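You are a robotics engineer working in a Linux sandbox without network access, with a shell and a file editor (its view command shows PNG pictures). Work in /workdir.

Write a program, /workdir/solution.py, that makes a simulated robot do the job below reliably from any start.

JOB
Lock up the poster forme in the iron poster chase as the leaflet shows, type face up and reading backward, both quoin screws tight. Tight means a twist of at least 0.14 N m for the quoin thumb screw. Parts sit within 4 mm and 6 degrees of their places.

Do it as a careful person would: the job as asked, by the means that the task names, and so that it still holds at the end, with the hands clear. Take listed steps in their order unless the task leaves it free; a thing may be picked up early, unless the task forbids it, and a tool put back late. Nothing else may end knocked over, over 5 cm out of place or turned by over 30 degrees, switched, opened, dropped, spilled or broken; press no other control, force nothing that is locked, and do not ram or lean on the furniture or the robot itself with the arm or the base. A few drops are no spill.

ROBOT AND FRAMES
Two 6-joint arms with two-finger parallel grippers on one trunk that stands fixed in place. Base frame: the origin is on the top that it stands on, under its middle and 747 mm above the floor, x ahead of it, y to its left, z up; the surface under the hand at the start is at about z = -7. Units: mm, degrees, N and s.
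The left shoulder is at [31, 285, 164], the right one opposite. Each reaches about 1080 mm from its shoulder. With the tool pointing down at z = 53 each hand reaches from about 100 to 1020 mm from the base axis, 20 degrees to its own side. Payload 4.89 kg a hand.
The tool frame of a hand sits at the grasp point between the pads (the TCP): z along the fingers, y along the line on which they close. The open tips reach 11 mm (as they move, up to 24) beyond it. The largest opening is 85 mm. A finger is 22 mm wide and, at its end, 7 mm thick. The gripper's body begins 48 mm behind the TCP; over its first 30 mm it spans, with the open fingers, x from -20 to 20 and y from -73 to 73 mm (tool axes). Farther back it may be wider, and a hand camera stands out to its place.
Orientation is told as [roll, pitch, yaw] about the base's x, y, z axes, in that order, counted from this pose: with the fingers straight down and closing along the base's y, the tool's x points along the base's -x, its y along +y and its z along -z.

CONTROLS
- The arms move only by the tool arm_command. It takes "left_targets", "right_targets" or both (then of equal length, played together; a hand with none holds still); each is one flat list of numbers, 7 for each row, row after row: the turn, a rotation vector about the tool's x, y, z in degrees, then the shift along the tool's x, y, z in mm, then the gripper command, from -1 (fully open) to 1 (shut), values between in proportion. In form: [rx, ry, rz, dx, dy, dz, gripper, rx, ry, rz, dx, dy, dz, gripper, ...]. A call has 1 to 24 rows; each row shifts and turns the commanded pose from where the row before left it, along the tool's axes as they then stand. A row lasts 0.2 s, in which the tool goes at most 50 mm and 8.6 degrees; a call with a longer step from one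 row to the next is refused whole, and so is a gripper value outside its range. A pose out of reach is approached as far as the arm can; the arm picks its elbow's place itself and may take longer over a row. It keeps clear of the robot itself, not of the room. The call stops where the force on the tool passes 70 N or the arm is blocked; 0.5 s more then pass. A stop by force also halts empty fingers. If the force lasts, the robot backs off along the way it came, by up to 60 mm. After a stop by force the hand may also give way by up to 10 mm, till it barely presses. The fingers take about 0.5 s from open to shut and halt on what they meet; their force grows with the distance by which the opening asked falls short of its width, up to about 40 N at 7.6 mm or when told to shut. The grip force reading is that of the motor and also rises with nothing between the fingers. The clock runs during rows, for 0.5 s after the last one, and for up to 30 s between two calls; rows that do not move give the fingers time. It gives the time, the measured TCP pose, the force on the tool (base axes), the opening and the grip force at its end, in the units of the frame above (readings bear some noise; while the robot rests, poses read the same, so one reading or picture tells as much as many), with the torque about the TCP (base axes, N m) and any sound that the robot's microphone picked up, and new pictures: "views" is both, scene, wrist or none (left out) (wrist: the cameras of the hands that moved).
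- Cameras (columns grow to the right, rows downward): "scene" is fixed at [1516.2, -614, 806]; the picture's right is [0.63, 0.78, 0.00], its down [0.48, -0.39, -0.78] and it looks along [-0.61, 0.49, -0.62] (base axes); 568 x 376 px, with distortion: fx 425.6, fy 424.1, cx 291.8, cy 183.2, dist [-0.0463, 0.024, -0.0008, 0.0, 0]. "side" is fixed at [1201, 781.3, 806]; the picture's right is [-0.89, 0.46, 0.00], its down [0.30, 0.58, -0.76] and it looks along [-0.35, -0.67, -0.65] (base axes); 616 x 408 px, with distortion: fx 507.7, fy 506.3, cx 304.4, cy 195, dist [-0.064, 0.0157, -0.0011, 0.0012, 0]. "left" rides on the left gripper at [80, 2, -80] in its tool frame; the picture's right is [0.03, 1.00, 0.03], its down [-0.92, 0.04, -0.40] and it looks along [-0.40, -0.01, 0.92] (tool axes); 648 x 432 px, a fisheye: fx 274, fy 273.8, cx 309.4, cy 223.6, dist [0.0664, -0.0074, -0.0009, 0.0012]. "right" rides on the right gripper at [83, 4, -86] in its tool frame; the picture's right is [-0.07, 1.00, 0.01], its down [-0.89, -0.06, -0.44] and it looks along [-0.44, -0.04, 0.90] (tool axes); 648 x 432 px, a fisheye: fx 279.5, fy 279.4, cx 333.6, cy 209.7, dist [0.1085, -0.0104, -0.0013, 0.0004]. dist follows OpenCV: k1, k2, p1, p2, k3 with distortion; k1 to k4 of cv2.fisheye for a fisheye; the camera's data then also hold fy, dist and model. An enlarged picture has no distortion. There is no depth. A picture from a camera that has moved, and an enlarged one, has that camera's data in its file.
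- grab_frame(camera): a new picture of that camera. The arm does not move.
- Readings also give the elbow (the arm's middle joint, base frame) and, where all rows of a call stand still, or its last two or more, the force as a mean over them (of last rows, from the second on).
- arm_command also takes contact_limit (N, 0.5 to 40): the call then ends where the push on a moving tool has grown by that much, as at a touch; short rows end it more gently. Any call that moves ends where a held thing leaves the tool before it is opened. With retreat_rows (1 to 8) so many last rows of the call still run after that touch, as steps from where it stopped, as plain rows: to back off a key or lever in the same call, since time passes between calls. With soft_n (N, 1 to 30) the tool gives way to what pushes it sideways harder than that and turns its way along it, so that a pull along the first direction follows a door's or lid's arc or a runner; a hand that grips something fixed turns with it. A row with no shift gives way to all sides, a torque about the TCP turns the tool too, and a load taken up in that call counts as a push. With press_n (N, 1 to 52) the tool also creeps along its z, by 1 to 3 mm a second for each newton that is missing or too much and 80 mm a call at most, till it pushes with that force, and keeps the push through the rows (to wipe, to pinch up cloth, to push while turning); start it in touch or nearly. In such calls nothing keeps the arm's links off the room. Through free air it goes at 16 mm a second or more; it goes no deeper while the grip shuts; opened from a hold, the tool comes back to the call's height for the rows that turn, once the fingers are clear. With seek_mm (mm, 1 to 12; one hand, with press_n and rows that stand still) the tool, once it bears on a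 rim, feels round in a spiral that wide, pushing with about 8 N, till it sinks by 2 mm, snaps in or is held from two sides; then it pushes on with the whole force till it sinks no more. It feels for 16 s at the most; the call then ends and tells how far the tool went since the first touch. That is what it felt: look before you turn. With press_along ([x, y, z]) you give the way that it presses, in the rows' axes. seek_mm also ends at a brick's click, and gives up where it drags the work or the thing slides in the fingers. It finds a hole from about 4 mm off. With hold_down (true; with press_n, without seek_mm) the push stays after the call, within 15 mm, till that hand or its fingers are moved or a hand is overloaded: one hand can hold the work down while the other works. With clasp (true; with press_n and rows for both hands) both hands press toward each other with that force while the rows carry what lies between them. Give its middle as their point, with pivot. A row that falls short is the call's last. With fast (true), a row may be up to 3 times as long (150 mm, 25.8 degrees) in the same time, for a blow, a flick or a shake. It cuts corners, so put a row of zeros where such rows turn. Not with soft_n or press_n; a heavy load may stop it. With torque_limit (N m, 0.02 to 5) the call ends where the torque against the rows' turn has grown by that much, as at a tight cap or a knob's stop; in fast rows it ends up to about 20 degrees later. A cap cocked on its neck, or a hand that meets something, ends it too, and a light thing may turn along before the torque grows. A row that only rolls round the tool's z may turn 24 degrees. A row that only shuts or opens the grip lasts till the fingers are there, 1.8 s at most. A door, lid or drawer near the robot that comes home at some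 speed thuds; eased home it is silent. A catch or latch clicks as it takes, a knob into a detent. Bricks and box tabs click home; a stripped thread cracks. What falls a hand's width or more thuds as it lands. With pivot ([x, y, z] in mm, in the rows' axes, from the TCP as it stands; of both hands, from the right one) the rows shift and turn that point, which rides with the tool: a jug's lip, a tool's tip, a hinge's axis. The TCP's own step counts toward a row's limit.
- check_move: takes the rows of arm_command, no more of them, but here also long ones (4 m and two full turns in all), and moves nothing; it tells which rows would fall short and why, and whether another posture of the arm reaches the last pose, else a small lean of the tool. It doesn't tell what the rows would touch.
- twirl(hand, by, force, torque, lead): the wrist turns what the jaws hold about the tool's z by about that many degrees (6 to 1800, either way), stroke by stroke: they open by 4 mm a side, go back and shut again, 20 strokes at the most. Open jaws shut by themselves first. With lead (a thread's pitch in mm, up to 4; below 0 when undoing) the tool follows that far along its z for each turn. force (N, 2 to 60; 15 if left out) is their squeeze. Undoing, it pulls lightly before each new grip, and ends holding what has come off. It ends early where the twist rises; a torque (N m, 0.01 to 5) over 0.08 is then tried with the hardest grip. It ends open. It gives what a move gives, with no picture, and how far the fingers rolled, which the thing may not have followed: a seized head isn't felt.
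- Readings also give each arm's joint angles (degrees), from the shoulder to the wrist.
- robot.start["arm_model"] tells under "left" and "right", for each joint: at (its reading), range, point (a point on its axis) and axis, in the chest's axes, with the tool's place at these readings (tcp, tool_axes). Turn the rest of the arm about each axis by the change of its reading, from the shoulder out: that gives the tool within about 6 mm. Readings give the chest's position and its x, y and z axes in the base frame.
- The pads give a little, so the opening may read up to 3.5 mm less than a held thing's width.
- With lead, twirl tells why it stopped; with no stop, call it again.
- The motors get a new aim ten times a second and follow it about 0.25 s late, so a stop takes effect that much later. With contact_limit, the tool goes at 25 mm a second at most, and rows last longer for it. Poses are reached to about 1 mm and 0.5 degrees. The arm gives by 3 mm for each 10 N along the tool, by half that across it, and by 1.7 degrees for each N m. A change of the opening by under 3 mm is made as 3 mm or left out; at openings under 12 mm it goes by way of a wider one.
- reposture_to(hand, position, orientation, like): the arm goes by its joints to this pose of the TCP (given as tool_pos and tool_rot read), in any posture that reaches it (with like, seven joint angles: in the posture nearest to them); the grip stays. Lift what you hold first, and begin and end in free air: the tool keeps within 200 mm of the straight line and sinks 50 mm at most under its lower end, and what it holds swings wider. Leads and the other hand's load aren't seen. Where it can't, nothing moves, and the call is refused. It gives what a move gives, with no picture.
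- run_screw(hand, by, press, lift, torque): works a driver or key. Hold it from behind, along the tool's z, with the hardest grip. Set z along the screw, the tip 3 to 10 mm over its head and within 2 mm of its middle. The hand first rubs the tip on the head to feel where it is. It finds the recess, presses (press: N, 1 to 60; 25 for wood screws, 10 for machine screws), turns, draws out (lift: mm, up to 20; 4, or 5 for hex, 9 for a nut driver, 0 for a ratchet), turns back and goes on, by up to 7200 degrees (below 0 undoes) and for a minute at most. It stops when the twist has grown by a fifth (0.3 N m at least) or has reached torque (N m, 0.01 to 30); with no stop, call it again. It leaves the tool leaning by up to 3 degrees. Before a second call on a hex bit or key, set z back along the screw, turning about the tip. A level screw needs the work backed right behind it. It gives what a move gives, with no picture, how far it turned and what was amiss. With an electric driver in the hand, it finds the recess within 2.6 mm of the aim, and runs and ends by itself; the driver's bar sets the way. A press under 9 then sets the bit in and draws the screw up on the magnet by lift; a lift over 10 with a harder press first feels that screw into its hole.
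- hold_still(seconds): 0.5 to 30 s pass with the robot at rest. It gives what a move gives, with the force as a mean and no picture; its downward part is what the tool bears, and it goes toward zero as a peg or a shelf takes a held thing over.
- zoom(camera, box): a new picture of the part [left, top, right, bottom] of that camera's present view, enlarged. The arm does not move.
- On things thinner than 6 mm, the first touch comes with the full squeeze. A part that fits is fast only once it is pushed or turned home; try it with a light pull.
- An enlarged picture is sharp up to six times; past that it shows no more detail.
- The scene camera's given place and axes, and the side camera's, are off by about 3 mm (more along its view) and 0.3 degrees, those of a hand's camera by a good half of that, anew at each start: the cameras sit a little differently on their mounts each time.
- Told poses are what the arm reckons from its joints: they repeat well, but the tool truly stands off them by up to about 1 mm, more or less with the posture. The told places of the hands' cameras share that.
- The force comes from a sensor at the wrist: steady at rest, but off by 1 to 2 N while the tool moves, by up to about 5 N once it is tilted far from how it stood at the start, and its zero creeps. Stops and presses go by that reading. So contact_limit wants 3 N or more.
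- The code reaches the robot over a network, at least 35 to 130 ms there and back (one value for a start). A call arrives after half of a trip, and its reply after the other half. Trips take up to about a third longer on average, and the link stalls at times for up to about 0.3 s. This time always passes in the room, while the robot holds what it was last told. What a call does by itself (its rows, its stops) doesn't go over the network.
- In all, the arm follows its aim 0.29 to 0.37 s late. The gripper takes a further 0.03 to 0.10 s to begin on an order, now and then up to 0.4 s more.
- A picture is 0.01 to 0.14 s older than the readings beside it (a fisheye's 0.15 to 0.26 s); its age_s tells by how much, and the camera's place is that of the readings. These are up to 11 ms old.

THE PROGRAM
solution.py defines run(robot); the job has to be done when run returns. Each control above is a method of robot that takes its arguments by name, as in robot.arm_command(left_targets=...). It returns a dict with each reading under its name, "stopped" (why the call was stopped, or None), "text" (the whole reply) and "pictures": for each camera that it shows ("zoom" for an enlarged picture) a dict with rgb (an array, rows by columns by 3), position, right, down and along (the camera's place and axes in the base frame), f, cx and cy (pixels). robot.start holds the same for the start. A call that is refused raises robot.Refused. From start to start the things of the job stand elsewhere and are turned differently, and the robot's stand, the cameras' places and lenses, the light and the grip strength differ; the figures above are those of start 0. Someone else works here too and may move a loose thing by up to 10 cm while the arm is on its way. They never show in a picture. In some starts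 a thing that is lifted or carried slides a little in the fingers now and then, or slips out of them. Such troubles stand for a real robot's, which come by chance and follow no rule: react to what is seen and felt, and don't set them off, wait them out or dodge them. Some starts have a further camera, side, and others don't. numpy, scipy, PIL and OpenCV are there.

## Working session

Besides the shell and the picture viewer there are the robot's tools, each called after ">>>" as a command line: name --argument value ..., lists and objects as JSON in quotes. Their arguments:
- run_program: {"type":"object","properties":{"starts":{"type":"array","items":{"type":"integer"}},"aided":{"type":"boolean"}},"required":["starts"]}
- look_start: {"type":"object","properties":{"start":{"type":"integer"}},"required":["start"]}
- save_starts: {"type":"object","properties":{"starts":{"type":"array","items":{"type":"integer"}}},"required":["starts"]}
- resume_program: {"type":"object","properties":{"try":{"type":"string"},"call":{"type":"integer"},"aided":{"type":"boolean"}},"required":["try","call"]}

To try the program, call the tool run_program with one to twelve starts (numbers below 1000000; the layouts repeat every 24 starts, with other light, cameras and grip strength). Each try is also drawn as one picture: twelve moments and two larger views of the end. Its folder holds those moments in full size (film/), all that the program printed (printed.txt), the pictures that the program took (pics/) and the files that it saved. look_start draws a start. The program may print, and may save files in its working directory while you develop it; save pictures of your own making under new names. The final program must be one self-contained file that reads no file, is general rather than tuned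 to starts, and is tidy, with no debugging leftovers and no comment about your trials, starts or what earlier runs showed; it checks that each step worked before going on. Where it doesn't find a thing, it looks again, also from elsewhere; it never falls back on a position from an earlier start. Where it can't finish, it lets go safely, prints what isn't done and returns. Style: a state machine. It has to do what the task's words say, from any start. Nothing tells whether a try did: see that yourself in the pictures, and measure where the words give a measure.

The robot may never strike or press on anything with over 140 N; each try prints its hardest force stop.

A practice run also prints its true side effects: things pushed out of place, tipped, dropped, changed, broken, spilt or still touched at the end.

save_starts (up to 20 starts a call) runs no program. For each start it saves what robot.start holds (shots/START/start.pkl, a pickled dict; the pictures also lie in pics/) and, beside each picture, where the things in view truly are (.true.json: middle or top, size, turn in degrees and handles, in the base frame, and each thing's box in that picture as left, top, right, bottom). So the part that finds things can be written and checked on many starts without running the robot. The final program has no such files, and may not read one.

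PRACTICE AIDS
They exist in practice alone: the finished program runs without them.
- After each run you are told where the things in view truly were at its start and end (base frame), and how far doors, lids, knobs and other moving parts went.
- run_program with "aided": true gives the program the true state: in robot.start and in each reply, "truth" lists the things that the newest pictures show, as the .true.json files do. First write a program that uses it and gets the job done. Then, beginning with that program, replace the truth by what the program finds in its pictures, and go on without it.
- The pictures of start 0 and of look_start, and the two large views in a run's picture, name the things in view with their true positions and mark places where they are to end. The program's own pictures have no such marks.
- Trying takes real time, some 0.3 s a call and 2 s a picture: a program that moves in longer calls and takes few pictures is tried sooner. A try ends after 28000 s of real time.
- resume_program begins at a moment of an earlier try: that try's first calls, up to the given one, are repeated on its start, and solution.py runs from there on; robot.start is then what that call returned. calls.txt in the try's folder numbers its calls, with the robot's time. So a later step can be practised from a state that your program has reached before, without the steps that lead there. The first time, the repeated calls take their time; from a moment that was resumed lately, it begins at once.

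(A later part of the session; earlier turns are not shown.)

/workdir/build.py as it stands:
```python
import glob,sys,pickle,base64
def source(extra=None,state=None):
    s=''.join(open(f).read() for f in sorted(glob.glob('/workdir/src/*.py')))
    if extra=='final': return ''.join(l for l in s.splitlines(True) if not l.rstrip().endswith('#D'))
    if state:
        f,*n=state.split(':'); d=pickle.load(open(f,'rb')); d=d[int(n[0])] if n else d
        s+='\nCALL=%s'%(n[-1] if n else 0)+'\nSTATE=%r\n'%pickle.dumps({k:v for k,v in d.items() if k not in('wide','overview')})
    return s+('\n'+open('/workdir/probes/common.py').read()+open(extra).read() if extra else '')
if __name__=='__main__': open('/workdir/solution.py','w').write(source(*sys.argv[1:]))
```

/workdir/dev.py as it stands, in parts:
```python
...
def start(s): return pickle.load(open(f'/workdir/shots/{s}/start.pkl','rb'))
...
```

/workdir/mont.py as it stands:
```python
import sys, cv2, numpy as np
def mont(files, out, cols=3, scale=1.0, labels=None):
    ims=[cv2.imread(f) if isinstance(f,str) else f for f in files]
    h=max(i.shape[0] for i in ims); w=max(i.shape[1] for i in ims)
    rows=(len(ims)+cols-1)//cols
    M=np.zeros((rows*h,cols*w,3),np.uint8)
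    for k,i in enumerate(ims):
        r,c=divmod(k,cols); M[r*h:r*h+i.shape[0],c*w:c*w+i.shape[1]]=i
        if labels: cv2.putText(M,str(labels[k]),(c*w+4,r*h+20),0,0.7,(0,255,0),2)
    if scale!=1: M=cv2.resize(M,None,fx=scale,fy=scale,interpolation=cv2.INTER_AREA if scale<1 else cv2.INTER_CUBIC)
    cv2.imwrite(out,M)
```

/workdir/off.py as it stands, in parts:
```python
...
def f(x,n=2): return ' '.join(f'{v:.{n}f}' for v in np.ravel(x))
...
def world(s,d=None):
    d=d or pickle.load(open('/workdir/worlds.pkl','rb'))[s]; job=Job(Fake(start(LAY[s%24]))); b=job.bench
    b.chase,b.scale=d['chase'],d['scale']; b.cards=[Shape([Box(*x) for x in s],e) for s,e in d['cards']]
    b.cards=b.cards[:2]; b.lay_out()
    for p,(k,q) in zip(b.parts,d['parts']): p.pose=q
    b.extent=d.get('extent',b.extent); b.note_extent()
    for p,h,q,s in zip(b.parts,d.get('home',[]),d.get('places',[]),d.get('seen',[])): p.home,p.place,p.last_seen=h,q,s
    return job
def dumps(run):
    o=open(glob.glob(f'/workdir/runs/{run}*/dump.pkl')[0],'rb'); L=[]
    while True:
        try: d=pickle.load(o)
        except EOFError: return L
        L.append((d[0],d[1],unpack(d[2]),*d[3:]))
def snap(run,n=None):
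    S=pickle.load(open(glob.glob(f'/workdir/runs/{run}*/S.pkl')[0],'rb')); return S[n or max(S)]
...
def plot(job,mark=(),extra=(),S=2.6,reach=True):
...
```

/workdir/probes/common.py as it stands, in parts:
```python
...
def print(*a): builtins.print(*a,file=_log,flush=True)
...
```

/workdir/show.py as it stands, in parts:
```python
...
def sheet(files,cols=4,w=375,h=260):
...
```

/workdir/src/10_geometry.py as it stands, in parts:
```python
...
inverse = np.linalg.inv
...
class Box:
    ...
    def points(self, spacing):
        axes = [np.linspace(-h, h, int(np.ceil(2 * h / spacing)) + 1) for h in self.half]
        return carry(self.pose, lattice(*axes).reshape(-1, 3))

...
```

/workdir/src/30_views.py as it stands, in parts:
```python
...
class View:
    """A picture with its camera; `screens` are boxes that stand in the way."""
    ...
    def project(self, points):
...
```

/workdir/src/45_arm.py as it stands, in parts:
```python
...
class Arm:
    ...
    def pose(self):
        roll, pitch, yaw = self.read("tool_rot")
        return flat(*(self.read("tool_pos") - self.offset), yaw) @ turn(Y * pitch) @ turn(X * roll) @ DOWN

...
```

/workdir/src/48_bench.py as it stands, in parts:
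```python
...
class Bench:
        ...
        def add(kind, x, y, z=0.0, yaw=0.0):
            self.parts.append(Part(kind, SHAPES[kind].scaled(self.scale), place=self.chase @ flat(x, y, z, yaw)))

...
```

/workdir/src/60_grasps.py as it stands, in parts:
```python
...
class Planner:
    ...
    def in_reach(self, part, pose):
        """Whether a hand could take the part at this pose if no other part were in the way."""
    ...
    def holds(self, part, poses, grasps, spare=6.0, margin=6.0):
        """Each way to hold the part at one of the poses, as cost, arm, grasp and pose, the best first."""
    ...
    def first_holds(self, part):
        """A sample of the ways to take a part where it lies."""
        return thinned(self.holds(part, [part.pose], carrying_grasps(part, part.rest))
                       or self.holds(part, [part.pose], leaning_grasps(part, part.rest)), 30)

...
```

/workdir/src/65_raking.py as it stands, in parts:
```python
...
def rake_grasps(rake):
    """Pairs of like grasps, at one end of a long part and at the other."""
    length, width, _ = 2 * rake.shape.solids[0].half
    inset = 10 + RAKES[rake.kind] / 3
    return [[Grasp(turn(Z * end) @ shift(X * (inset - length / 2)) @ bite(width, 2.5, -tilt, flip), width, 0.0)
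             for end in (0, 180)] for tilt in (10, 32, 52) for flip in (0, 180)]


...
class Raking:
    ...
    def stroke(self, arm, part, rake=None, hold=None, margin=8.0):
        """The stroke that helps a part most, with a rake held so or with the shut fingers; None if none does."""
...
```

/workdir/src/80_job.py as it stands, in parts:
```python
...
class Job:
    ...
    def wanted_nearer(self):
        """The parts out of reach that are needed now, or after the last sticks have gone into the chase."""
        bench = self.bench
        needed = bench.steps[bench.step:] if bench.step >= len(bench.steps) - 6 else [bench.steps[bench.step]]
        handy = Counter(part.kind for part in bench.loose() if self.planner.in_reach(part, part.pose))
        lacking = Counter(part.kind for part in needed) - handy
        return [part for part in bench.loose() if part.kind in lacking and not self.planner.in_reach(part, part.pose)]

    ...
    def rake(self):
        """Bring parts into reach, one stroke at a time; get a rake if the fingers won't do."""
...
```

```bash
cd /workdir && cat off.py dev.py show.py; sed -n '/^29[0-9] /p;/^30[0-6] /p' runs/025_start3/calls2.txt | cut -c1-200; ls runs/025_start3/pics | tail -5; ls runs/025_start3/film
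```

```text
from dev import *
import build,time,sys,os; exec(build.source())
SC=dict(zip(range(24),[1.035,1.046,1.026,0.985,1.053,0.961,0.968,0.946,0.961,0.922,1.063,0.972,1.026,0.998,0.993,0.979,0.956,1.058,0.937,0.979,0.972,0.922,0.946,1.015]))
def unpack(d):
    v=View({**d['picture'],'rgb':cv2.imdecode(d['picture']['rgb'],1)},[Box(*b) for b in d['screens']]); v.tool=d['tool']
    if 'pose' in d: v.pose=d['pose']
    return v
GS=[0,1,2,4,5,7,9,10,12,16,17,20,21]
def gathered(s): return {k:[unpack(d) for d in L] for k,L in pickle.load(open(glob.glob(f'/workdir/runs/01[45]_start{s}/views.pkl')[0],'rb')).items()}
def f(x,n=2): return ' '.join(f'{v:.{n}f}' for v in np.ravel(x))
def corrected(s):
    G=gathered(s); T,k,H=pickle.load(open('/workdir/ch.pkl','rb'))[s]; d=start(s)
    M={h:inverse(G[h][0].tool)@G[h][0].told for h in H}
    for L in G.values():
        for v in L:
            if v.tool is not None:
                h=min(M,key=lambda h:np.abs(M[h]-inverse(v.tool)@v.told).sum()); v.arm=h
                v.pose=shift(-H[h][1])@v.tool@H[h][0]@inverse(v.tool)@v.told
    return G,T,k,T[2,3]-12*k
def kind_of(n): return n[-1].upper() if 'letter' in n else {'beech furniture stick':'beech stick','brass rule':'rule','red side stick':'side stick','steel quoin':'quoin','quoin thumb screw':'screw'}[n]
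def tpose(t,top): return flat(*t['centre'][:2],top,t['yaw'])
def cards_of(s): return [Box(*b) for c in pickle.load(open('/workdir/cards.pkl','rb'))[s] for b in c if c[1][0][1,3]>-400 and c[1][0][0,3]<900]
class Fake:
    class Refused(Exception): pass
    def __init__(s,d): s.start=d
def world(s,d=None):
    d=d or pickle.load(open('/workdir/worlds.pkl','rb'))[s]; job=Job(Fake(start(LAY[s%24]))); b=job.bench
    b.chase,b.scale=d['chase'],d['scale']; b.cards=[Shape([Box(*x) for x in s],e) for s,e in d['cards']]
    b.cards=b.cards[:2]; b.lay_out()
    for p,(k,q) in zip(b.parts,d['parts']): p.pose=q
    b.extent=d.get('extent',b.extent); b.note_extent()
    for p,h,q,s in zip(b.parts,d.get('home',[]),d.get('places',[]),d.get('seen',[])): p.home,p.place,p.last_seen=h,q,s
    return job
def dumps(run):
    o=open(glob.glob(f'/workdir/runs/{run}*/dump.pkl')[0],'rb'); L=[]
    while True:
        try: d=pickle.load(o)
        except EOFError: return L
        L.append((d[0],d[1],unpack(d[2]),*d[3:]))
def snap(run,n=None):
    S=pickle.load(open(glob.glob(f'/workdir/runs/{run}*/S.pkl')[0],'rb')); return S[n or max(S)]
def reachmap(job,arm,pts,tilts=(0,15,30,45,-25)):
    sp=job.rig.space(arm); sp.low=[]; ok=np.zeros(len(pts),bool); az=heading(pts-arm.linkage.shoulder)
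    F=np.array([flat(*p,a) for p,a in zip(pts,az)])
    for t in tilts: ok|=sp.arm_room(arm.linkage.postures(F@bite(30,2.5,-t)),50)>6
    return ok
def plot(job,mark=(),extra=(),S=2.6,reach=True):
    b=job.bench; px=lambda P:np.int32((np.array(P)[...,[1,0]]-[-780,250 if b.chase[0,3]>600 else -100])/S); im=np.full((int(950/S),int(1560/S),3),255,'u1')
    pts=lattice(np.arange(-100,1200,15.),np.arange(-780,780,15.),[b.top]).reshape(-1,3)
    for k,a in enumerate(job.rig.arms*reach):
        for p in px(pts[reachmap(job,a,pts)]): im[max(p[1]-3,0):max(p[1]+3,0),max(p[0]-3,0):p[0]+3,2*k]=215
    def box(x,c): cv2.polylines(im,[cv2.convexHull(px(x.points(1e4)))],True,c,1,cv2.LINE_AA)
    for x in b.fixtures()+b.tall(): box(x,(120,120,120))
    for p in b.lying():
        c=(0,0,255) if p in mark else (0,0,0); box(p.hull,c); cv2.putText(im,p.kind[:2] if len(p.kind)>1 else p.kind,tuple(px(p.middle)+[-4,4]),0,.35,c,1)
    for x,c in extra: box(x,c)
    return im
import json,glob,pickle,numpy as np,cv2
from mont import mont
def load(png):
    c=json.load(open(png[:-4]+'.json'))
    for k in ('position','right','down','along','dist'):
        if k in c: c[k]=np.array(c[k],float)
    c['rgb']=cv2.imread(png)[...,::-1].copy(); return c
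def proj(c,P):
    d=np.asarray(P,float)-c['position']; x,y,z=d@c['right'],d@c['down'],d@c['along']
    fy=c.get('fy',c['f']); k=c.get('dist')
    if c.get('model')=='fisheye':
        r=np.hypot(x,y)+1e-9; th=np.arctan2(r,z); td=th*(1+k[0]*th**2+k[1]*th**4+k[2]*th**6+k[3]*th**8); a,b=td*x/r,td*y/r
    else:
        a,b=x/z,y/z
        if k is not None:
            r2=a*a+b*b; m=1+k[0]*r2+k[1]*r2*r2
            a,b=a*m+2*k[2]*a*b+k[3]*(r2+2*a*a), b*m+k[2]*(r2+2*b*b)+2*k[3]*a*b
    return np.stack([c['cx']+c['f']*a,c['cy']+fy*b],-1)
def ortho(c,x0,y0,z,half,res,yaw=0):
    g=np.arange(-half,half,res); A,B=np.meshgrid(g,g,indexing='ij'); t=np.radians(yaw)
    X=x0+A*np.cos(t)-B*np.sin(t); Y=y0+A*np.sin(t)+B*np.cos(t)
    uv=proj(c,np.stack([X,Y,0*X+z],-1)).astype('f4')
    return cv2.remap(c['rgb'][...,::-1].copy(),uv[...,0],uv[...,1],cv2.INTER_CUBIC)
def ray(c,uv):
    uv=np.asarray(uv,float).reshape(-1,1,2)
    K=np.array([[c['f'],0,c['cx']],[0,c.get('fy',c['f']),c['cy']],[0,0,1.]])
    if c.get('model')=='fisheye': n=cv2.fisheye.undistortPoints(uv,K,c['dist'][:4])
    else: n=cv2.undistortPoints(uv,K,c.get('dist'))
    n=n.reshape(-1,2); d=n[:,:1]*c['right']+n[:,1:]*c['down']+c['along']
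    return d/np.linalg.norm(d,axis=1,keepdims=True)
def onz(c,uv,z):
    d=ray(c,uv); return c['position']+d*((z-c['position'][2])/d[:,2:])
def tri(*obs):
    A=np.zeros((3,3));b=np.zeros(3)
    for c,uv in obs:
        d=ray(c,uv)[0];M=np.eye(3)-np.outer(d,d);A+=M;b+=M@c['position']
    return np.linalg.solve(A,b)
np.set_printoptions(precision=1,suppress=True,linewidth=200)
LAY={i:i for i in range(24)}; LAY[15]=63; LAY[19]=43
def truth(start):
    T={}
    for f in sorted(glob.glob(f'/workdir/shots/{LAY[start%24]}/pics/*.true.json')):
        for t in json.load(open(f))['things']: T[(t['name'],tuple(t['centre']))]=t
    return list(T.values())
def draw(view,shapes,scale=1,crop=None):
    im=cv2.resize(view.picture['rgb'][...,::-1].copy(),None,fx=scale,fy=scale,interpolation=cv2.INTER_AREA if scale<1 else cv2.INTER_CUBIC)
    for item in shapes:
        sh,T=item[:2]; P=sh.points@T[:3,:3].T+T[:3,3]; m=view.sees(P,[b.at(T) for b in sh.solids])
        uv=(view.project(P[m])+.5)*scale-.5
        for p in uv: cv2.circle(im,tuple((p*16).astype(int)),8,(0,255,0),-1,cv2.LINE_AA,4)
        if len(item)>2 and len(uv): cv2.putText(im,item[2],tuple(uv.min(0).astype(int)),0,0.45,(255,0,0),1,cv2.LINE_AA)
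    return im
def start(s): return pickle.load(open(f'/workdir/shots/{s}/start.pkl','rb'))
SHOTS=[*range(15),16,17,18,*range(20,25),29,33,43,53,57,63,67]
import sys,glob,cv2,numpy as np
def sheet(files,cols=4,w=375,h=260):
    ims=[]
    for f in files:
        im=cv2.imread(f) if isinstance(f,str) else f; k=min(w/im.shape[1],h/im.shape[0]); im=cv2.resize(im,None,fx=k,fy=k,interpolation=cv2.INTER_AREA)[:h,:w]
        o=np.zeros((h,w,3),'u1'); o[:im.shape[0],:im.shape[1]]=im
        if isinstance(f,str): cv2.putText(o,f.split('/')[-1][:-4],(2,14),0,.5,(0,255,255),1,cv2.LINE_AA)
        ims.append(o)
    ims+=[ims[0]*0]*(-len(ims)%cols)
    cv2.imwrite('/workdir/v/a.png',np.vstack([np.hstack(ims[i:i+cols]) for i in range(0,len(ims),cols)]))
if __name__=='__main__':
    F=sys.argv[1:]; c=min(len(F),4 if len(F)>6 or len(F)==4 else 3); w=min(1500//c,640); sheet(F,c,w,w*7//10)
290 left arm_command 835.4 150.6 26.6 P 0 690 27 -4 33 -84 F -0.6 -2.3 1.0 o 29.5 
291 left arm_command 835.5 150.6 26.7 P 0 690 27 -4 33 -84 F -0.4 -2.4 0.8 o 14.4 
292 left arm_command 835.5 150.6 26.7 P 0 690 27 -4 33 -84 F -0.2 -2.4 1.1 o 11.5 
293 left arm_command 835.2 150.7 65.8 P 0 690 66 -4 33 -83 F -0.1 -2.0 -2.4 o 11.5 
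294 left arm_command 835.0 150.4 66.3 P 0 690 66 -4 33 -84 F -0.1 -2.0 -1.9 o 11.5 
296 left arm_command 685.9 82.8 64.0 P 18 739 64 -31 -2 3 F -2.0 -2.2 -3.1 o 11.5 
297 left arm_command 686.0 83.0 63.9 P 18 739 64 -31 -2 3 F -2.2 -2.1 -2.9 o 11.5 
299 left arm_command 685.9 83.0 64.0 P 18 742 64 -32 -2 3 F -2.2 -1.8 -2.7 o 11.5 
300 left arm_command 686.3 83.3 30.3 P 18 745 30 -32 -2 3 F -1.7 -1.9 -1.1 o 11.5 stopped in row 10 (left hand): the force on the tool changed by as much as was asked; the commanded pose now lies on t
301 left arm_command 686.7 82.5 30.3 P 18 743 30 -32 -2 3 F -2.2 -1.8 0.4 o 23.2 
302 left arm_command 686.5 82.5 70.1 P 18 743 70 -32 -2 3 F -2.7 -2.2 0.3 o 23.2 
303 right arm_command 450.3 -365.7 420.9 P -12 271 421 -0 0 0 F 0.4 0.3 -0.3 o 66.5 
304 left arm_command 686.3 82.6 109.7 P 18 742 110 -32 -2 3 F -2.7 -1.7 0.2 o 23.2 
305 left arm_command 449.8 365.0 421.6 P -12 270 422 0 -0 -0 F 1.0 -0.6 0.5 o 23.2 
306 right arm_command 450.3 -365.6 420.9 P -12 271 421 -0 0 0 F 0.7 0.2 -0.5 o 72.5 
326_zoom.png
333_zoom.json
333_zoom.png
336_zoom.json
336_zoom.png
00_0s.png
01_29s.png
02_55s.png
03_73s.png
04_119s.png
05_151s.png
06_193s.png
07_239s.png
08_298s.png
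09_350s.png
10_432s.png
11_513s.png
```

View /workdir/runs/025_start3/film.png

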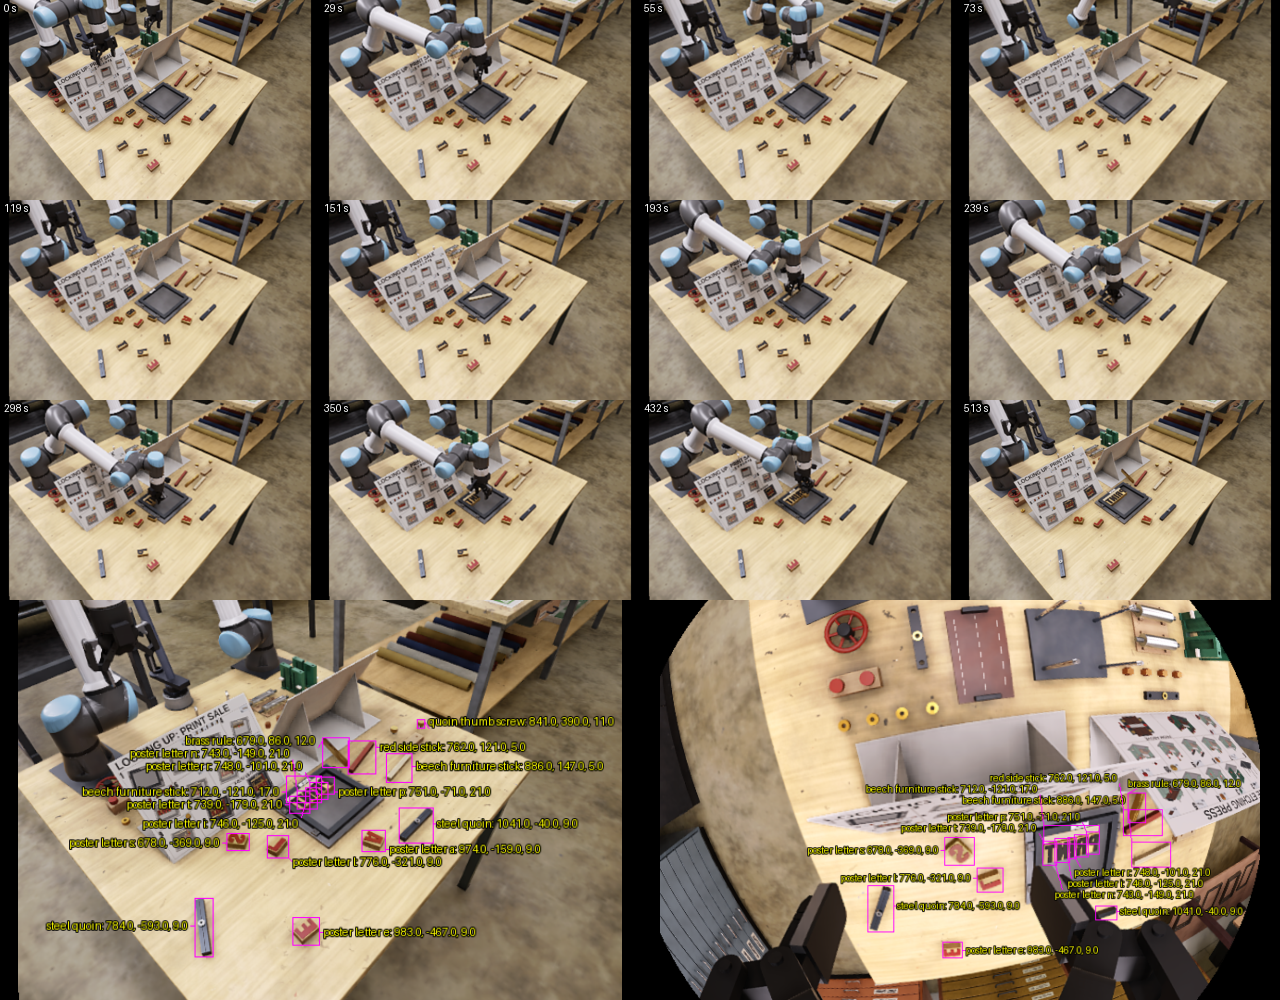

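```bash
cd /workdir && cat src/34_fixtures.py; sed -n '/def card/,/^$/p;/^CARD/p' src/20_models.py; cat > t1.py <<'E'
from off import *
job=world(3,snap('025_start3',304)); b=job.bench
r=b.parts[6]; b.step=6
D=dumps('025_start3'); v=D[-1][2]
st=start(3); vs=View(st['pictures']['scene'])
def dr(v,sc):
    im=cv2.resize(v.picture['rgb'][...,::-1].copy(),None,fx=sc,fy=sc,interpolation=cv2.INTER_CUBIC)
    for c in b.cards:
        for x in c.solids:
            P=x.points(1e4); cv2.polylines(im,[cv2.convexHull(np.int32(v.project(P)*sc))],True,(0,255,0),1)
    return im
im=dr(vs,4)[100:800,500:1900]
show=__import__('show'); show.sheet([plot(job,[r]),im,dr(v,1),dr(View(st['pictures']['left']),1.5)],2,700,450)
for c in b.cards: print([ (f(x.pose[:3,3],0),f(x.half,0)) for x in c.solids])
E
OMP_NUM_THREADS=1 python t1.py
```

```text
# ----------------------------------------------------------------------------
# Finding the chase and the standing cards
# ----------------------------------------------------------------------------
SCALES = np.arange(0.88, 1.13, 0.03)


def find_chase(view, low, high, z, step):
    """The pose, scale and support of the chase in one view; its label tells where the head is."""
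    chart, tries = Chart([view], low, high, step), []
    for scale in SCALES:
        shape = CHASE.scaled(scale)
        for pose in chart.search(shape, z, 2, 180):
            pose, growth, support = fit([view], shape, pose, dict(x=1.7 * step, y=1.7 * step, rz=step, scale=0.02))
            tries.append((pose, scale * growth, support))
    pose, scale, support = max(tries, key=last, default=(np.eye(4), 1.0, 0.0))
    label = scale * (Box.standing(40, 8, LOW, LOW).points(3) + Y * (INSIDE[1] + WALL) / 2)
    pose = max(pose, pose @ turn(Z * 180), key=lambda way: view.colours(view.project(carry(way, label))).mean())
    return pose, scale, support


def calibrate(views, pose, scale, offsets):
    """Fit the chase, at the height that was felt, and the hands' cameras to each other.

    Returns the pose, the scale and the support, and for each arm its camera's
    correction and how far its told poses lie off.
    """
    arms = list(dict.fromkeys(view.arm for view in views))
    lenses = {view.arm: shift(carry(inverse(view.tool), view.eye)) for view in views}
    pose, growth, _ = fit(views, CHASE.scaled(scale), pose, dict(x=6, y=6, rz=1, scale=0.05))
    state = pose, scale * growth, {arm: (np.eye(4), offsets[arm]) for arm in arms}

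    def changed(numbers):
        hands = {arm: (lenses[arm] @ shift(own[:3]) @ turn(own[3:6]) @ inverse(lenses[arm]) @ state[2][arm][0],
                       state[2][arm][1] + [*own[6:], 0]) for arm, own in zip(arms, numbers[4:].reshape(-1, 8))}
        return state[0] @ flat(*numbers[:2], 0, numbers[2]), state[1] * (1 + numbers[3]), hands

    def trace(numbers):
        moved, size, hands = changed(numbers)
        return [carry(view.tool @ inverse(view.tool @ hands[view.arm][0]) @ shift(hands[view.arm][1]) @ moved,
                      size * CHASE.points[mask]) for view, mask in zip(views, seen)]

    shape = CHASE.scaled(state[1]).at(pose)
    seen = [view.sees(shape.points, [box.grown(-0.5) for box in shape.solids]) for view in views]
    spreads = [5, 5, 1, 0.05] + [0.5, 0.5, 0.8, 0.1, 0.1, 0.1, 0.2, 0.2] * len(arms)
    for coarse in (6, 3, 1.5, 1):
        numbers, support = align(views, trace, [shape.tangents[mask] for mask in seen], [], spreads, coarse)
        state = changed(numbers)
    return state[0], state[1], support.mean(), state[2]


def find_cards(views, chase_pose, z):
    """The standing cards behind the chase's head, as placed shapes."""
    region = Box.between([-520, 80, -100], [520, 460, 100]).at(chase_pose)
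    corners = region.grown(240).points(1e4)
    chart, cards = Chart(views, corners.min(0), corners.max(0), 8), []

    def refined(pose, scale, play):
        spans = dict(x=play, y=1.5 * play, rz=play / 6, scale=0.012)
        pose, growth, support = fit(views, CARD.scaled(scale), pose, spans, [one.solids[0] for one in cards])
        return pose, scale * growth, support

    while len(cards) < 2:
        feet = [CHASE.solids[-1].at(chase_pose), *(one.solids[1] for one in cards)]
        feet = [foot.grown([-15, -15, 3]) for foot in feet]
        allowed = (region.distance(chart.points(z)) < 0) & chart.outside([foot.grown(30) for foot in feet])
        tries = [refined(pose, scale, 10) for scale in np.arange(0.9, 1.11, 0.025)
                 for pose in chart.search(CARD.scaled(scale), z, 6, allowed=allowed)
                 if not any(CARD.solids[1].grown([-25, -25, 0]).at(pose).meets(foot) for foot in feet)]
        tries = [refined(*refined(pose, scale, 4)[:2], 3) for pose, scale, _ in sorted(tries, key=last)[-6:]]
        pose, scale, support = max(tries, key=last, default=(None, None, 0.0))
        if support < 0.55:
            break
        cards.append(CARD.scaled(scale).at(pose))
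    return cards


CARD_WIDTH, CARD_DEPTH, CARD_SLANT, CARD_LEAN = 420.0, 194.0, 303.5, 30.2
def card():
    """A standing card, from the middle of its lower edge; it leans toward x."""
    face = Box.standing(0.5, CARD_WIDTH, 0, CARD_SLANT).at(shift(3.5 * Z) @ turn(Y * CARD_LEAN))
    foot = Box.standing(CARD_DEPTH, CARD_WIDTH, 0, 3.5).at(shift(X * CARD_DEPTH / 2))
    struts = [Box.between([-40, y - 4, 0], [0, y + 4, 200]).at(shift(X * CARD_DEPTH) @ turn(Y * -24))
              for y in (-126, 126)]
    edges = loop(face.points(1e3)[[0, 1, 3, 2]]) + loop(foot.points(1e3)[[3, 7, 5, 1]])[:3]
    return Shape([face, foot, *struts], edges)

[('569 157 125', '0 203 147'), ('589 154 -3', '94 203 2'), ('610 29 75', '19 4 97'), ('641 270 75', '19 4 97')]
[('544 -308 126', '0 204 147'), ('524 -306 -3', '94 204 2'), ('500 -181 76', '19 4 97'), ('476 -424 76', '19 4 97')]
```

View /workdir/v/a.png

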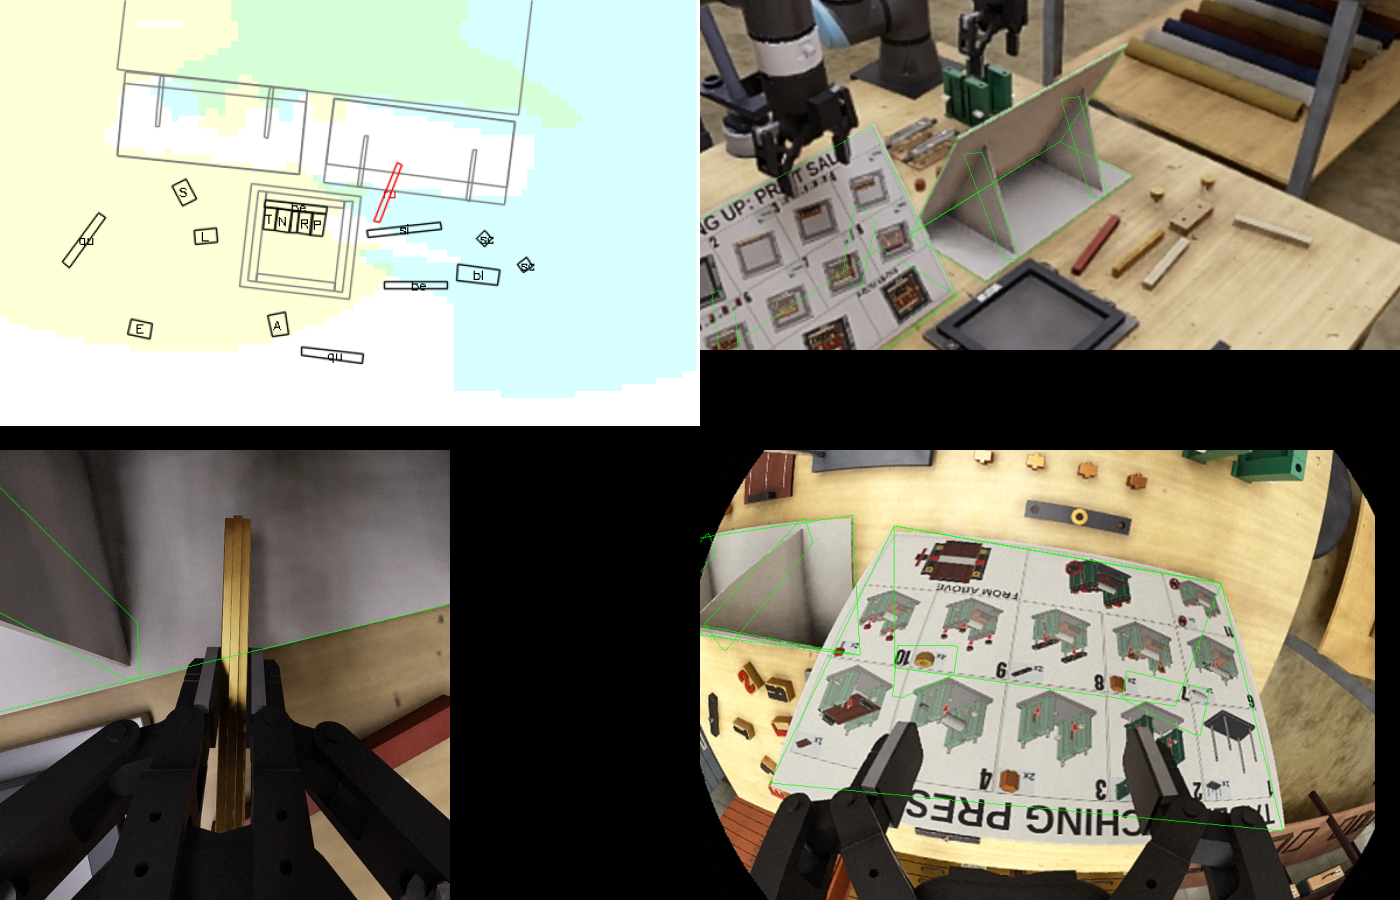

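```bash
cd /workdir && sed -n '/^5[78][0-9] /p;/^60[5-9] /p;/^610 /p;/^62[6-9] /p;/^63[0-6] /p' runs/025_start9/calls2.txt | cut -c1-150 | tail -24; grep -n "as much as" runs/025_start6/calls2.txt | awk '$1+0>250 && $1+0<400' | cut -c1-110 | tail -12; grep -n "swept quoin" -B6 runs/025_start6/log.txt | grep "\[\|swept"; python show.py $(ls runs/025_start9/pics/*.png | awk -F'[/_]' '$5>=650 && $5<=720' | head -16); ls runs/025_start9/pics/*.png | tail -3
```

```text
579 right arm_command 98.7 -276.7 53.4 P 79 144 53 -26 -37 -60 F 3.2 6.2 2.7 o 28.5 
580 right arm_command 99.5 -277.1 53.5 P 79 144 54 -27 -37 -59 F 3.2 6.3 2.5 o 28.5 
581 right arm_command 100.1 -276.6 26.1 P 79 145 26 -27 -37 -59 F 3.3 5.9 2.4 o 28.5 
582 right arm_command 100.1 -276.6 26.1 P 79 145 26 -27 -37 -59 F 3.4 6.2 2.8 o 21.1 
583 right arm_command 100.1 -276.1 27.1 P 79 146 27 -27 -37 -59 F 2.7 6.3 6.8 o 18.9 
584 right arm_command 100.2 -276.5 66.7 P 79 145 67 -26 -37 -59 F 3.6 6.3 0.1 o 18.9 
585 right arm_command 100.2 -276.5 66.6 P 79 145 67 -26 -37 -59 F 3.2 6.3 -0.1 o 18.9 
587 right arm_command 106.9 -281.8 135.2 P 52 184 135 -35 -21 -9 F 1.4 2.5 -0.1 o 9.2 stopped in row 11 (right hand): the held thing left the tool; th
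588 right arm_command 132.6 -228.1 184.0 P 38 119 184 -10 -6 -37 F 0.5 0.4 -0.6 o 9.2 
589 right arm_command 132.8 -228.1 183.9 P 38 119 184 -10 -6 -36 F 0.6 0.4 -0.6 o 9.2 
605 right arm_command 71.2 -270.7 29.5 P 80 127 30 -20 -29 -74 F 2.5 4.8 1.7 o 21.5 
606 right arm_command 71.2 -270.8 29.6 P 80 127 30 -20 -29 -74 F 2.4 5.0 2.2 o 19.6 
607 right arm_command 71.0 -270.4 69.3 P 80 128 69 -20 -29 -74 F 2.5 5.5 -0.8 o 18.9 
608 right arm_command 71.0 -270.4 69.2 P 80 128 69 -20 -29 -74 F 2.6 4.9 -0.5 o 18.9 
610 right arm_command 115.3 -271.4 138.1 P 46 184 138 -32 -17 -19 F 0.9 1.2 -0.3 o 9.2 stopped in row 13 (right hand): the held thing left the tool; t
626 right arm_command 67.6 -280.4 24.8 P 77 115 25 -19 -27 -52 F 2.4 4.8 1.5 o 18.5 
627 right arm_command 68.7 -279.1 65.0 P 77 111 65 -18 -27 -53 F 7.5 9.3 -3.6 o 18.9 
628 right arm_command 68.7 -279.1 65.0 P 77 112 65 -18 -27 -53 F 7.1 9.0 -3.4 o 18.9 
630 right arm_command 354.8 -258.9 62.8 P 4 399 63 -44 2 2 F -0.7 -2.9 -4.1 o 18.5 
631 right arm_command 354.5 -258.9 62.7 P 4 399 63 -44 2 2 F -0.6 -3.1 -3.9 o 18.5 
633 right arm_command 355.4 -254.0 67.1 P 4 418 67 -48 2 -0 F -0.9 -3.4 -3.8 o 18.5 
634 right arm_command 355.2 -254.2 30.2 P 4 418 30 -47 2 -0 F -0.1 -2.8 -3.6 o 18.5 
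635 right arm_command 355.3 -253.9 28.7 P 5 419 29 -48 2 -0 F 0.1 -3.2 -3.3 o 18.5 stopped in row 4 (right hand): the force on the tool changed by as 
636 right arm_command 356.0 -254.4 28.6 P 5 418 29 -47 2 0 F -0.1 -3.1 -1.3 o 30.7 
258:318 left arm_command 787.1 355.7 19.5 P -11 719 20 -27 16 -29 F -1.4 -1.0 0.0 o 16.4 stopped in row 6 (lef
276:339 right arm_command 827.2 -135.6 16.2 P 9 618 16 22 8 -18 F 0.7 -1.1 -0.3 o 48.3 stopped in row 6 (right
295:361 right arm_command 733.4 59.2 25.2 P 26 721 25 -1 -1 118 F 0.3 -0.4 0.8 o 48.3 stopped in row 5 (right 
297:363 right arm_command 732.5 55.4 26.2 P 26 718 26 -1 -1 118 F -0.4 0.5 0.1 o 48.3 stopped in row 5 (right 
306:373 right arm_command 753.9 53.2 26.9 P 25 727 27 0 0 117 F 0.3 -0.1 0.4 o 0.0 stopped in row 14 (right ha
327:398 right arm_command 733.8 88.9 24.6 P 28 736 25 -1 0 -61 F -0.7 -0.7 0.5 o 48.3 stopped in row 6 (right 
329:400 right arm_command 733.1 86.2 25.1 P 28 733 25 -0 0 -61 F -0.8 0.4 0.3 o 48.3 stopped in row 6 (right h
338:410 right arm_command 754.6 83.5 29.1 P 25 727 29 4 7 -63 F 0.4 -0.8 -0.3 o 0.0 stopped in row 13 (right h
373:452 left arm_command 784.9 330.2 18.6 P -9 719 19 -27 17 -29 F -1.8 -1.4 -0.8 o 16.4 stopped in row 6 (lef
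394:477 right arm_command 761.4 16.7 31.4 P 17 675 31 6 18 -70 F -0.6 -1.8 -2.6 o 11.5 stopped in row 6 (right
396:479 right arm_command 761.3 15.8 31.8 P 17 674 32 6 18 -70 F -0.5 -1.2 -3.0 o 11.5 stopped in row 4 (right
91-[262] RAKE None t 447.9
94:  swept quoin left beech stick 72 96 err 36.2 -36.5 3.8 to 945 386 -174
99-[276] RAKE None t 469.6
102:  swept quoin left beech stick 64 80 err 15.3 -26.4 3.5 to 958 390 -170
107-[291] RAKE None t 493.4
110:  swept quoin left beech stick 46 64 err 0.3 -1.2 -0.2 to 951 387 -168
runs/025_start9/pics/778_zoom.png
runs/025_start9/pics/799_zoom.png
runs/025_start9/pics/802_zoom.png
```

View /workdir/v/a.png

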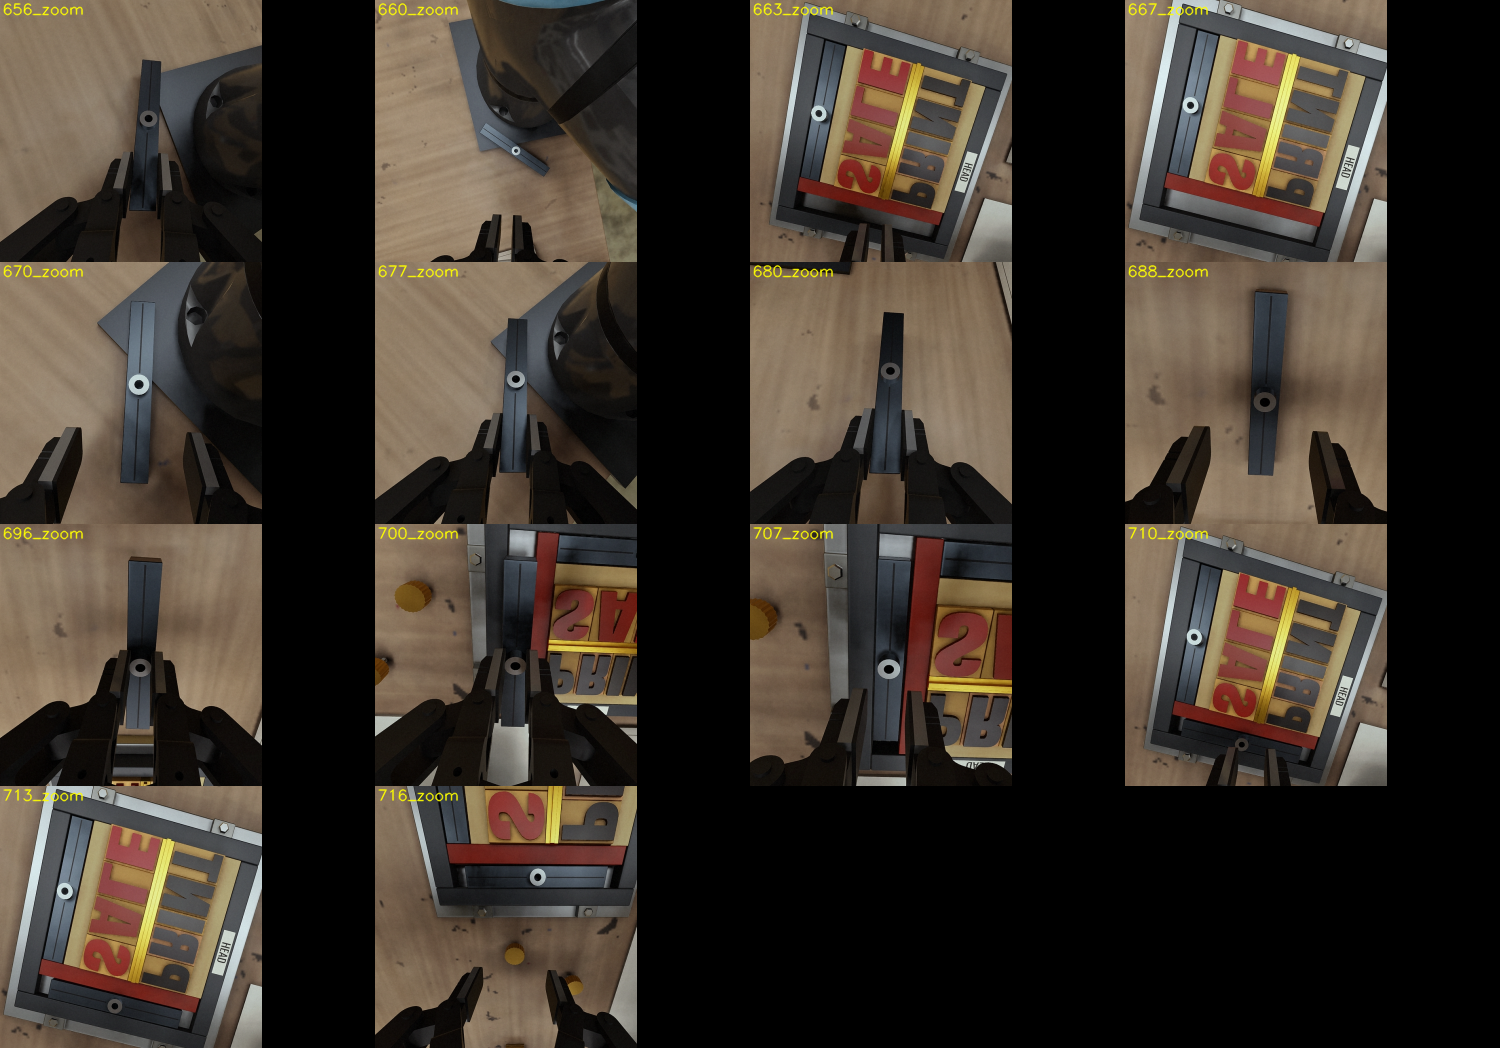

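```bash
cd /workdir && sed -n 78,116p runs/025_start6/log.txt | grep -v "^  see [A-Z]"; sed -n '/^26[3-9] /p;/^27[0-3] /p;/^28[3-6] /p' runs/025_start6/calls2.txt | cut -c1-130; cat > t1.py <<'E'
from off import *
import show
D=[d for d in dumps('025_start6') if 262<d[1]<306]
ims=[];seen=set()
for d in D:
    if d[1] in seen: continue
    seen.add(d[1]); im=d[2].picture['rgb'][...,::-1].copy(); cv2.putText(im,f'{d[0]} {d[1]} {d[3]}',(5,40),0,1.3,(0,255,255),2); ims.append(im)
job=world(6,snap('025_start6',705)); job.bench.step=11
show.sheet(ims[:6]+[plot(job,S=3)],4,375,300)
E
OMP_NUM_THREADS=1 python t1.py
```

```text
  swept rule left beech stick 96 144 err -0.3 0.5 -0.9 to 956 14 17
[244] SEARCH rule t 416.2
  found 997 46 -11 47 1.00
[247] RAKE None t 419.0
  hold 0.5 0.3 0.0 r 0.1 -0.0 0.1 0.96 0.87 0.87 0.49 0.65
  see rule 0.81 moved -0.3 -0.4 0.1 at 20.6 -250.1
  swept rule left beech stick 61 80 err -0.2 -0.7 0.4 to 954 -11 55
[259] SEARCH rule t 445.1
  found 974 9 -11 43 1.00
[262] RAKE None t 447.9
  hold -0.3 -0.1 -0.0 r 0.1 0.0 0.1 0.94 0.86 0.86 0.56 0.80
  see quoin 0.82 moved -0.5 -0.3 -0.2 at -229.3 -202.8
  swept quoin left beech stick 72 96 err 36.2 -36.5 3.8 to 945 386 -174
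[273] SEARCH quoin t 466.5
  see screw 0.77 moved 0.1 -0.1 0.0 at 393.4 -114.6
  see screw 0.83 moved -0.6 -0.3 0.0 at 184.5 -98.9
  found 991 328 -11 -149 1.00
[276] RAKE None t 469.6
  hold -0.2 -0.1 0.2 r 0.1 0.3 0.0 0.93 0.85 0.85 0.53 0.79
  see quoin 0.85 moved 0.1 -0.1 0.1 at -225.7 -208.3
  swept quoin left beech stick 64 80 err 15.3 -26.4 3.5 to 958 390 -170
[288] SEARCH quoin t 489.8
  see screw 0.80 moved -0.1 0.2 0.0 at 393.6 -114.6
  see screw 0.86 moved -0.2 0.1 0.0 at 184.6 -98.8
  found 984 346 -11 -153 1.00
[291] RAKE None t 493.4
  hold 0.1 -0.3 0.4 r 0.1 0.6 -0.0 0.76 0.67 0.66 0.53 0.63
  see quoin 0.89 moved 0.6 -0.3 -0.1 at -218.1 -225.7
  swept quoin left beech stick 46 64 err 0.3 -1.2 -0.2 to 951 387 -168
[304] SEARCH quoin t 518.8
  see screw 0.80 moved -0.1 -0.5 0.0 at 393.1 -114.4
  see screw 0.77 moved 0.2 -0.3 0.0 at 184.3 -99.0
  see block 0.44 moved 0.8 -0.1 -1.2 at 
  found 961 390 -11 16 1.00
[310] RAKE None t 532.9
263 left arm_command 937.7 360.7 108.0 P -7 731 108 8 9 -128 F 0.5 -1.0 -0.4 o 16.4 
264 left arm_command 937.7 360.6 107.8 P -7 731 108 8 9 -128 F 0.3 -0.7 0.0 o 16.4 
266 left arm_command 937.6 359.1 107.8 P -7 734 108 7 9 -128 F 0.3 -0.6 0.0 o 16.4 
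267 left arm_command 937.5 360.2 107.9 P -7 733 108 7 9 -128 F 0.2 -0.5 -0.3 o 16.4 
268 left arm_command 937.7 360.3 107.7 P -7 733 108 7 9 -128 F 0.4 -0.6 -0.5 o 16.4 
270 left arm_command 937.4 360.1 68.4 P -7 732 68 7 9 -128 F 0.3 -1.1 0.0 o 16.4 
271 left arm_command 905.3 390.9 71.6 P -10 692 72 8 11 -125 F 0.6 -0.7 -0.1 o 16.4 stopped in row 12 (left hand): the force on th
272 left arm_command 910.1 386.7 72.5 P -10 697 72 9 11 -126 F 0.5 -0.7 -0.3 o 16.4 
273 left arm_command 910.0 386.5 112.3 P -10 697 112 9 11 -126 F 0.7 -0.5 -0.2 o 16.4 
283 left arm_command 945.7 377.8 108.6 P -9 751 109 4 11 -112 F 0.3 -0.8 -0.3 o 16.4 
285 left arm_command 945.9 377.3 68.3 P -9 751 68 4 11 -112 F 0.5 -0.8 -0.1 o 16.4 
286 left arm_command 921.1 420.4 71.5 P -12 723 72 4 12 -108 F 0.5 -0.8 -0.3 o 16.4 stopped in row 13 (left hand): the force on th
```

View /workdir/v/a.png

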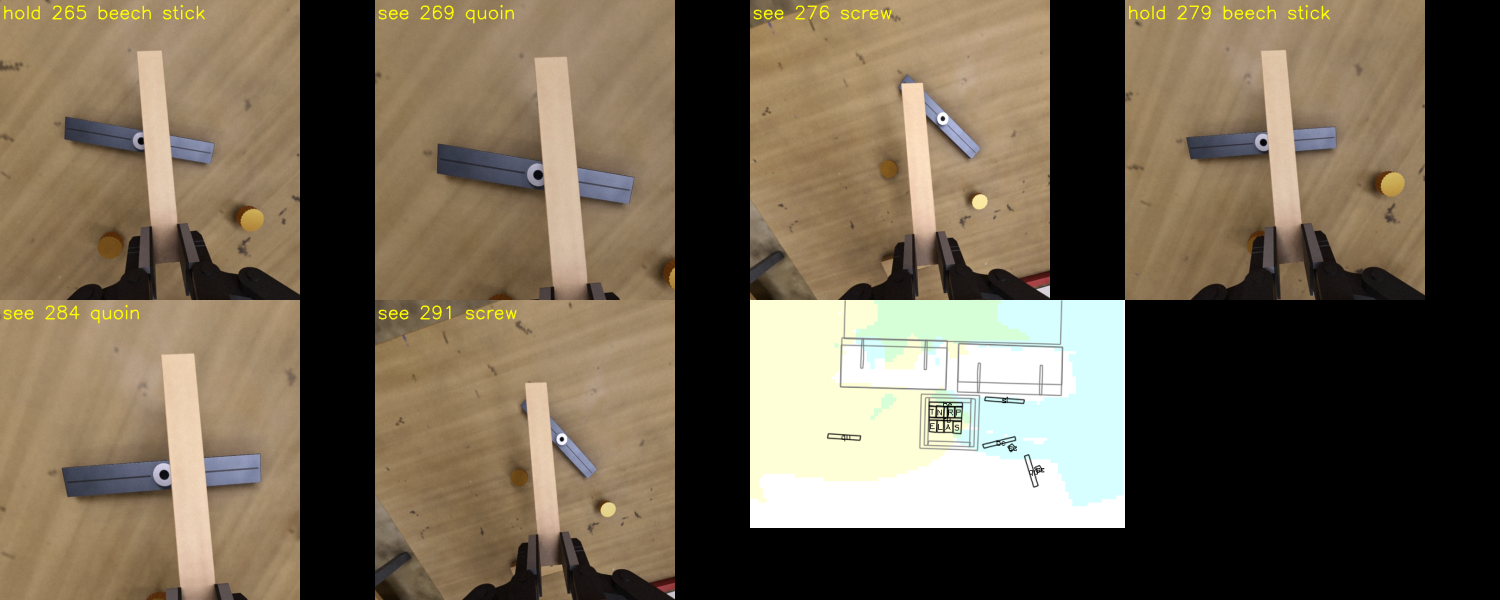

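```bash
cd /workdir && cat > t1.py <<'E'
from off import *
for n in (684,705):
    job=world(6,snap('025_start6',n)); b=job.bench; b.step=11
    side=b.parts[12]; rake=b.parts[11]; t=time.time()
    print(n,[p.kind for p in job.wanted_nearer()],job.planner.in_reach(rake,rake.pose))
    for margin in (8,3):
      for arm,pair in itertools.product(job.rig.arms,rake_grasps(rake)):
        s=job.raking.stroke(arm,side,rake,inverse(pair[0].pose),margin)
        if s: print(' ',margin,arm.name,f(pair[0].pose[:3,2]),f(s.gain),f(s.way,0),job.planner.in_reach(side,s.end),len(job.planner.holds(rake,[rake.pose],pair)))
    print(len(job.planner.first_holds(rake)),time.time()-t)
E
OMP_NUM_THREADS=1 python t1.py; cat t_job.py
```

```text
684 ['side stick'] True
30 29.00271987915039
705 ['side stick'] True
30 28.660706996917725
from off import *
import off
from multiprocessing import Pool
cv2.setNumThreads(1)
off.note=off.say=lambda *a:None
def one(s):
    job=world(s%24); b=job.bench; out=[]; t0=time.time(); rng=np.random.default_rng(s); P=job.planner
    off.print=lambda *a: out.append('<'+a[0][:60]+'>') if a[0].startswith(('Set','Not')) else None
    def scatter(p,c,r):
        while True:
            T=flat(*(c[:2]+rng.uniform(.4,1)*r*toward(rng.uniform(0,360))[:2]),b.top,rng.uniform(0,360) if p.pose is None else heading(p.pose[:,0])+rng.uniform(-20,20))
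            if not any(p.shape.hull.grown(8).at(T).meets(x) for x in b.low([p])+BASES) and min(norm(T[:2,3]-[60,y]) for y in(420,-420))<1075: p.pose=T; return
    for p in b.steps:
        if p.pose is None: scatter(p,carry(b.chase,[400,-40,0]),150)
    if s>=24:
        for i in rng.choice(17,5,replace=False): scatter(b.steps[i],b.steps[i].middle,90)
    b.note_extent()
    class H:
        def pick(s,arm,p,g): arm.held,arm.hold,arm.gripped=p,inverse(g.squared.pose),g.width; out.append(p.kind[:2]+':'+arm.name[0]+'~'*any(g.lean))
        def put_aside(s,m): m.arm.held=None; m.part.pose=m.goal; out[-1]+='b' if b.in_chase(m.part.middle) else '_'
        def put_in(s,m):
            m.arm.held=None; m.part.pose=b.settled(m.part,shift(-2.5*m.setting.slid*m.part.place[:3,0])@m.goal); out.pop()
        def seat(s,m): m.arm.held=None; m.part.pose=m.part.place@shift(-7*Z); out.pop()
        def tighten(s,p):
            if not P.holds(p,[p.pose],head_grasps(p,range(0,180,15),[0]),margin=1): out.append('<NOTWIRL>')
            p.home=True
        def push(s,p,way,short=0): P.push(p,way); p.pose=shift(way*(way@(p.place-p.pose)[:3,3]-short))@p.pose; p.home=not short
        def sweep(s,k): k.part.pose=k.end; out.append(f'({k.part.kind[:2]}{k.gain:.0f})')
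    job.hands=H()
    def inspect(): job.inspected=job.part.kind if job.part else 'all'; return State.CHOOSE
    job.inspect=inspect; job.leave=job.recover=lambda:State.END; off.MOST_STATES=220
    job.run(State.CHOOSE); ok=all(p.near_place(4,6) for p in b.steps)
    print(s,'ok' if ok else 'FAIL',f(time.time()-t0,0),' '.join(out)[:400],flush=True)
    if not ok: cv2.imwrite(f'v/rake{s}.png',plot(job,[p for p in b.loose() if not P.in_reach(p,p.pose)])); pickle.dump([p.pose for p in b.parts],open(f'v/fail{s}.pkl','wb'))
with Pool(2) as P: P.map(one,[int(a) for a in sys.argv[1:]] or range(24),1)
```

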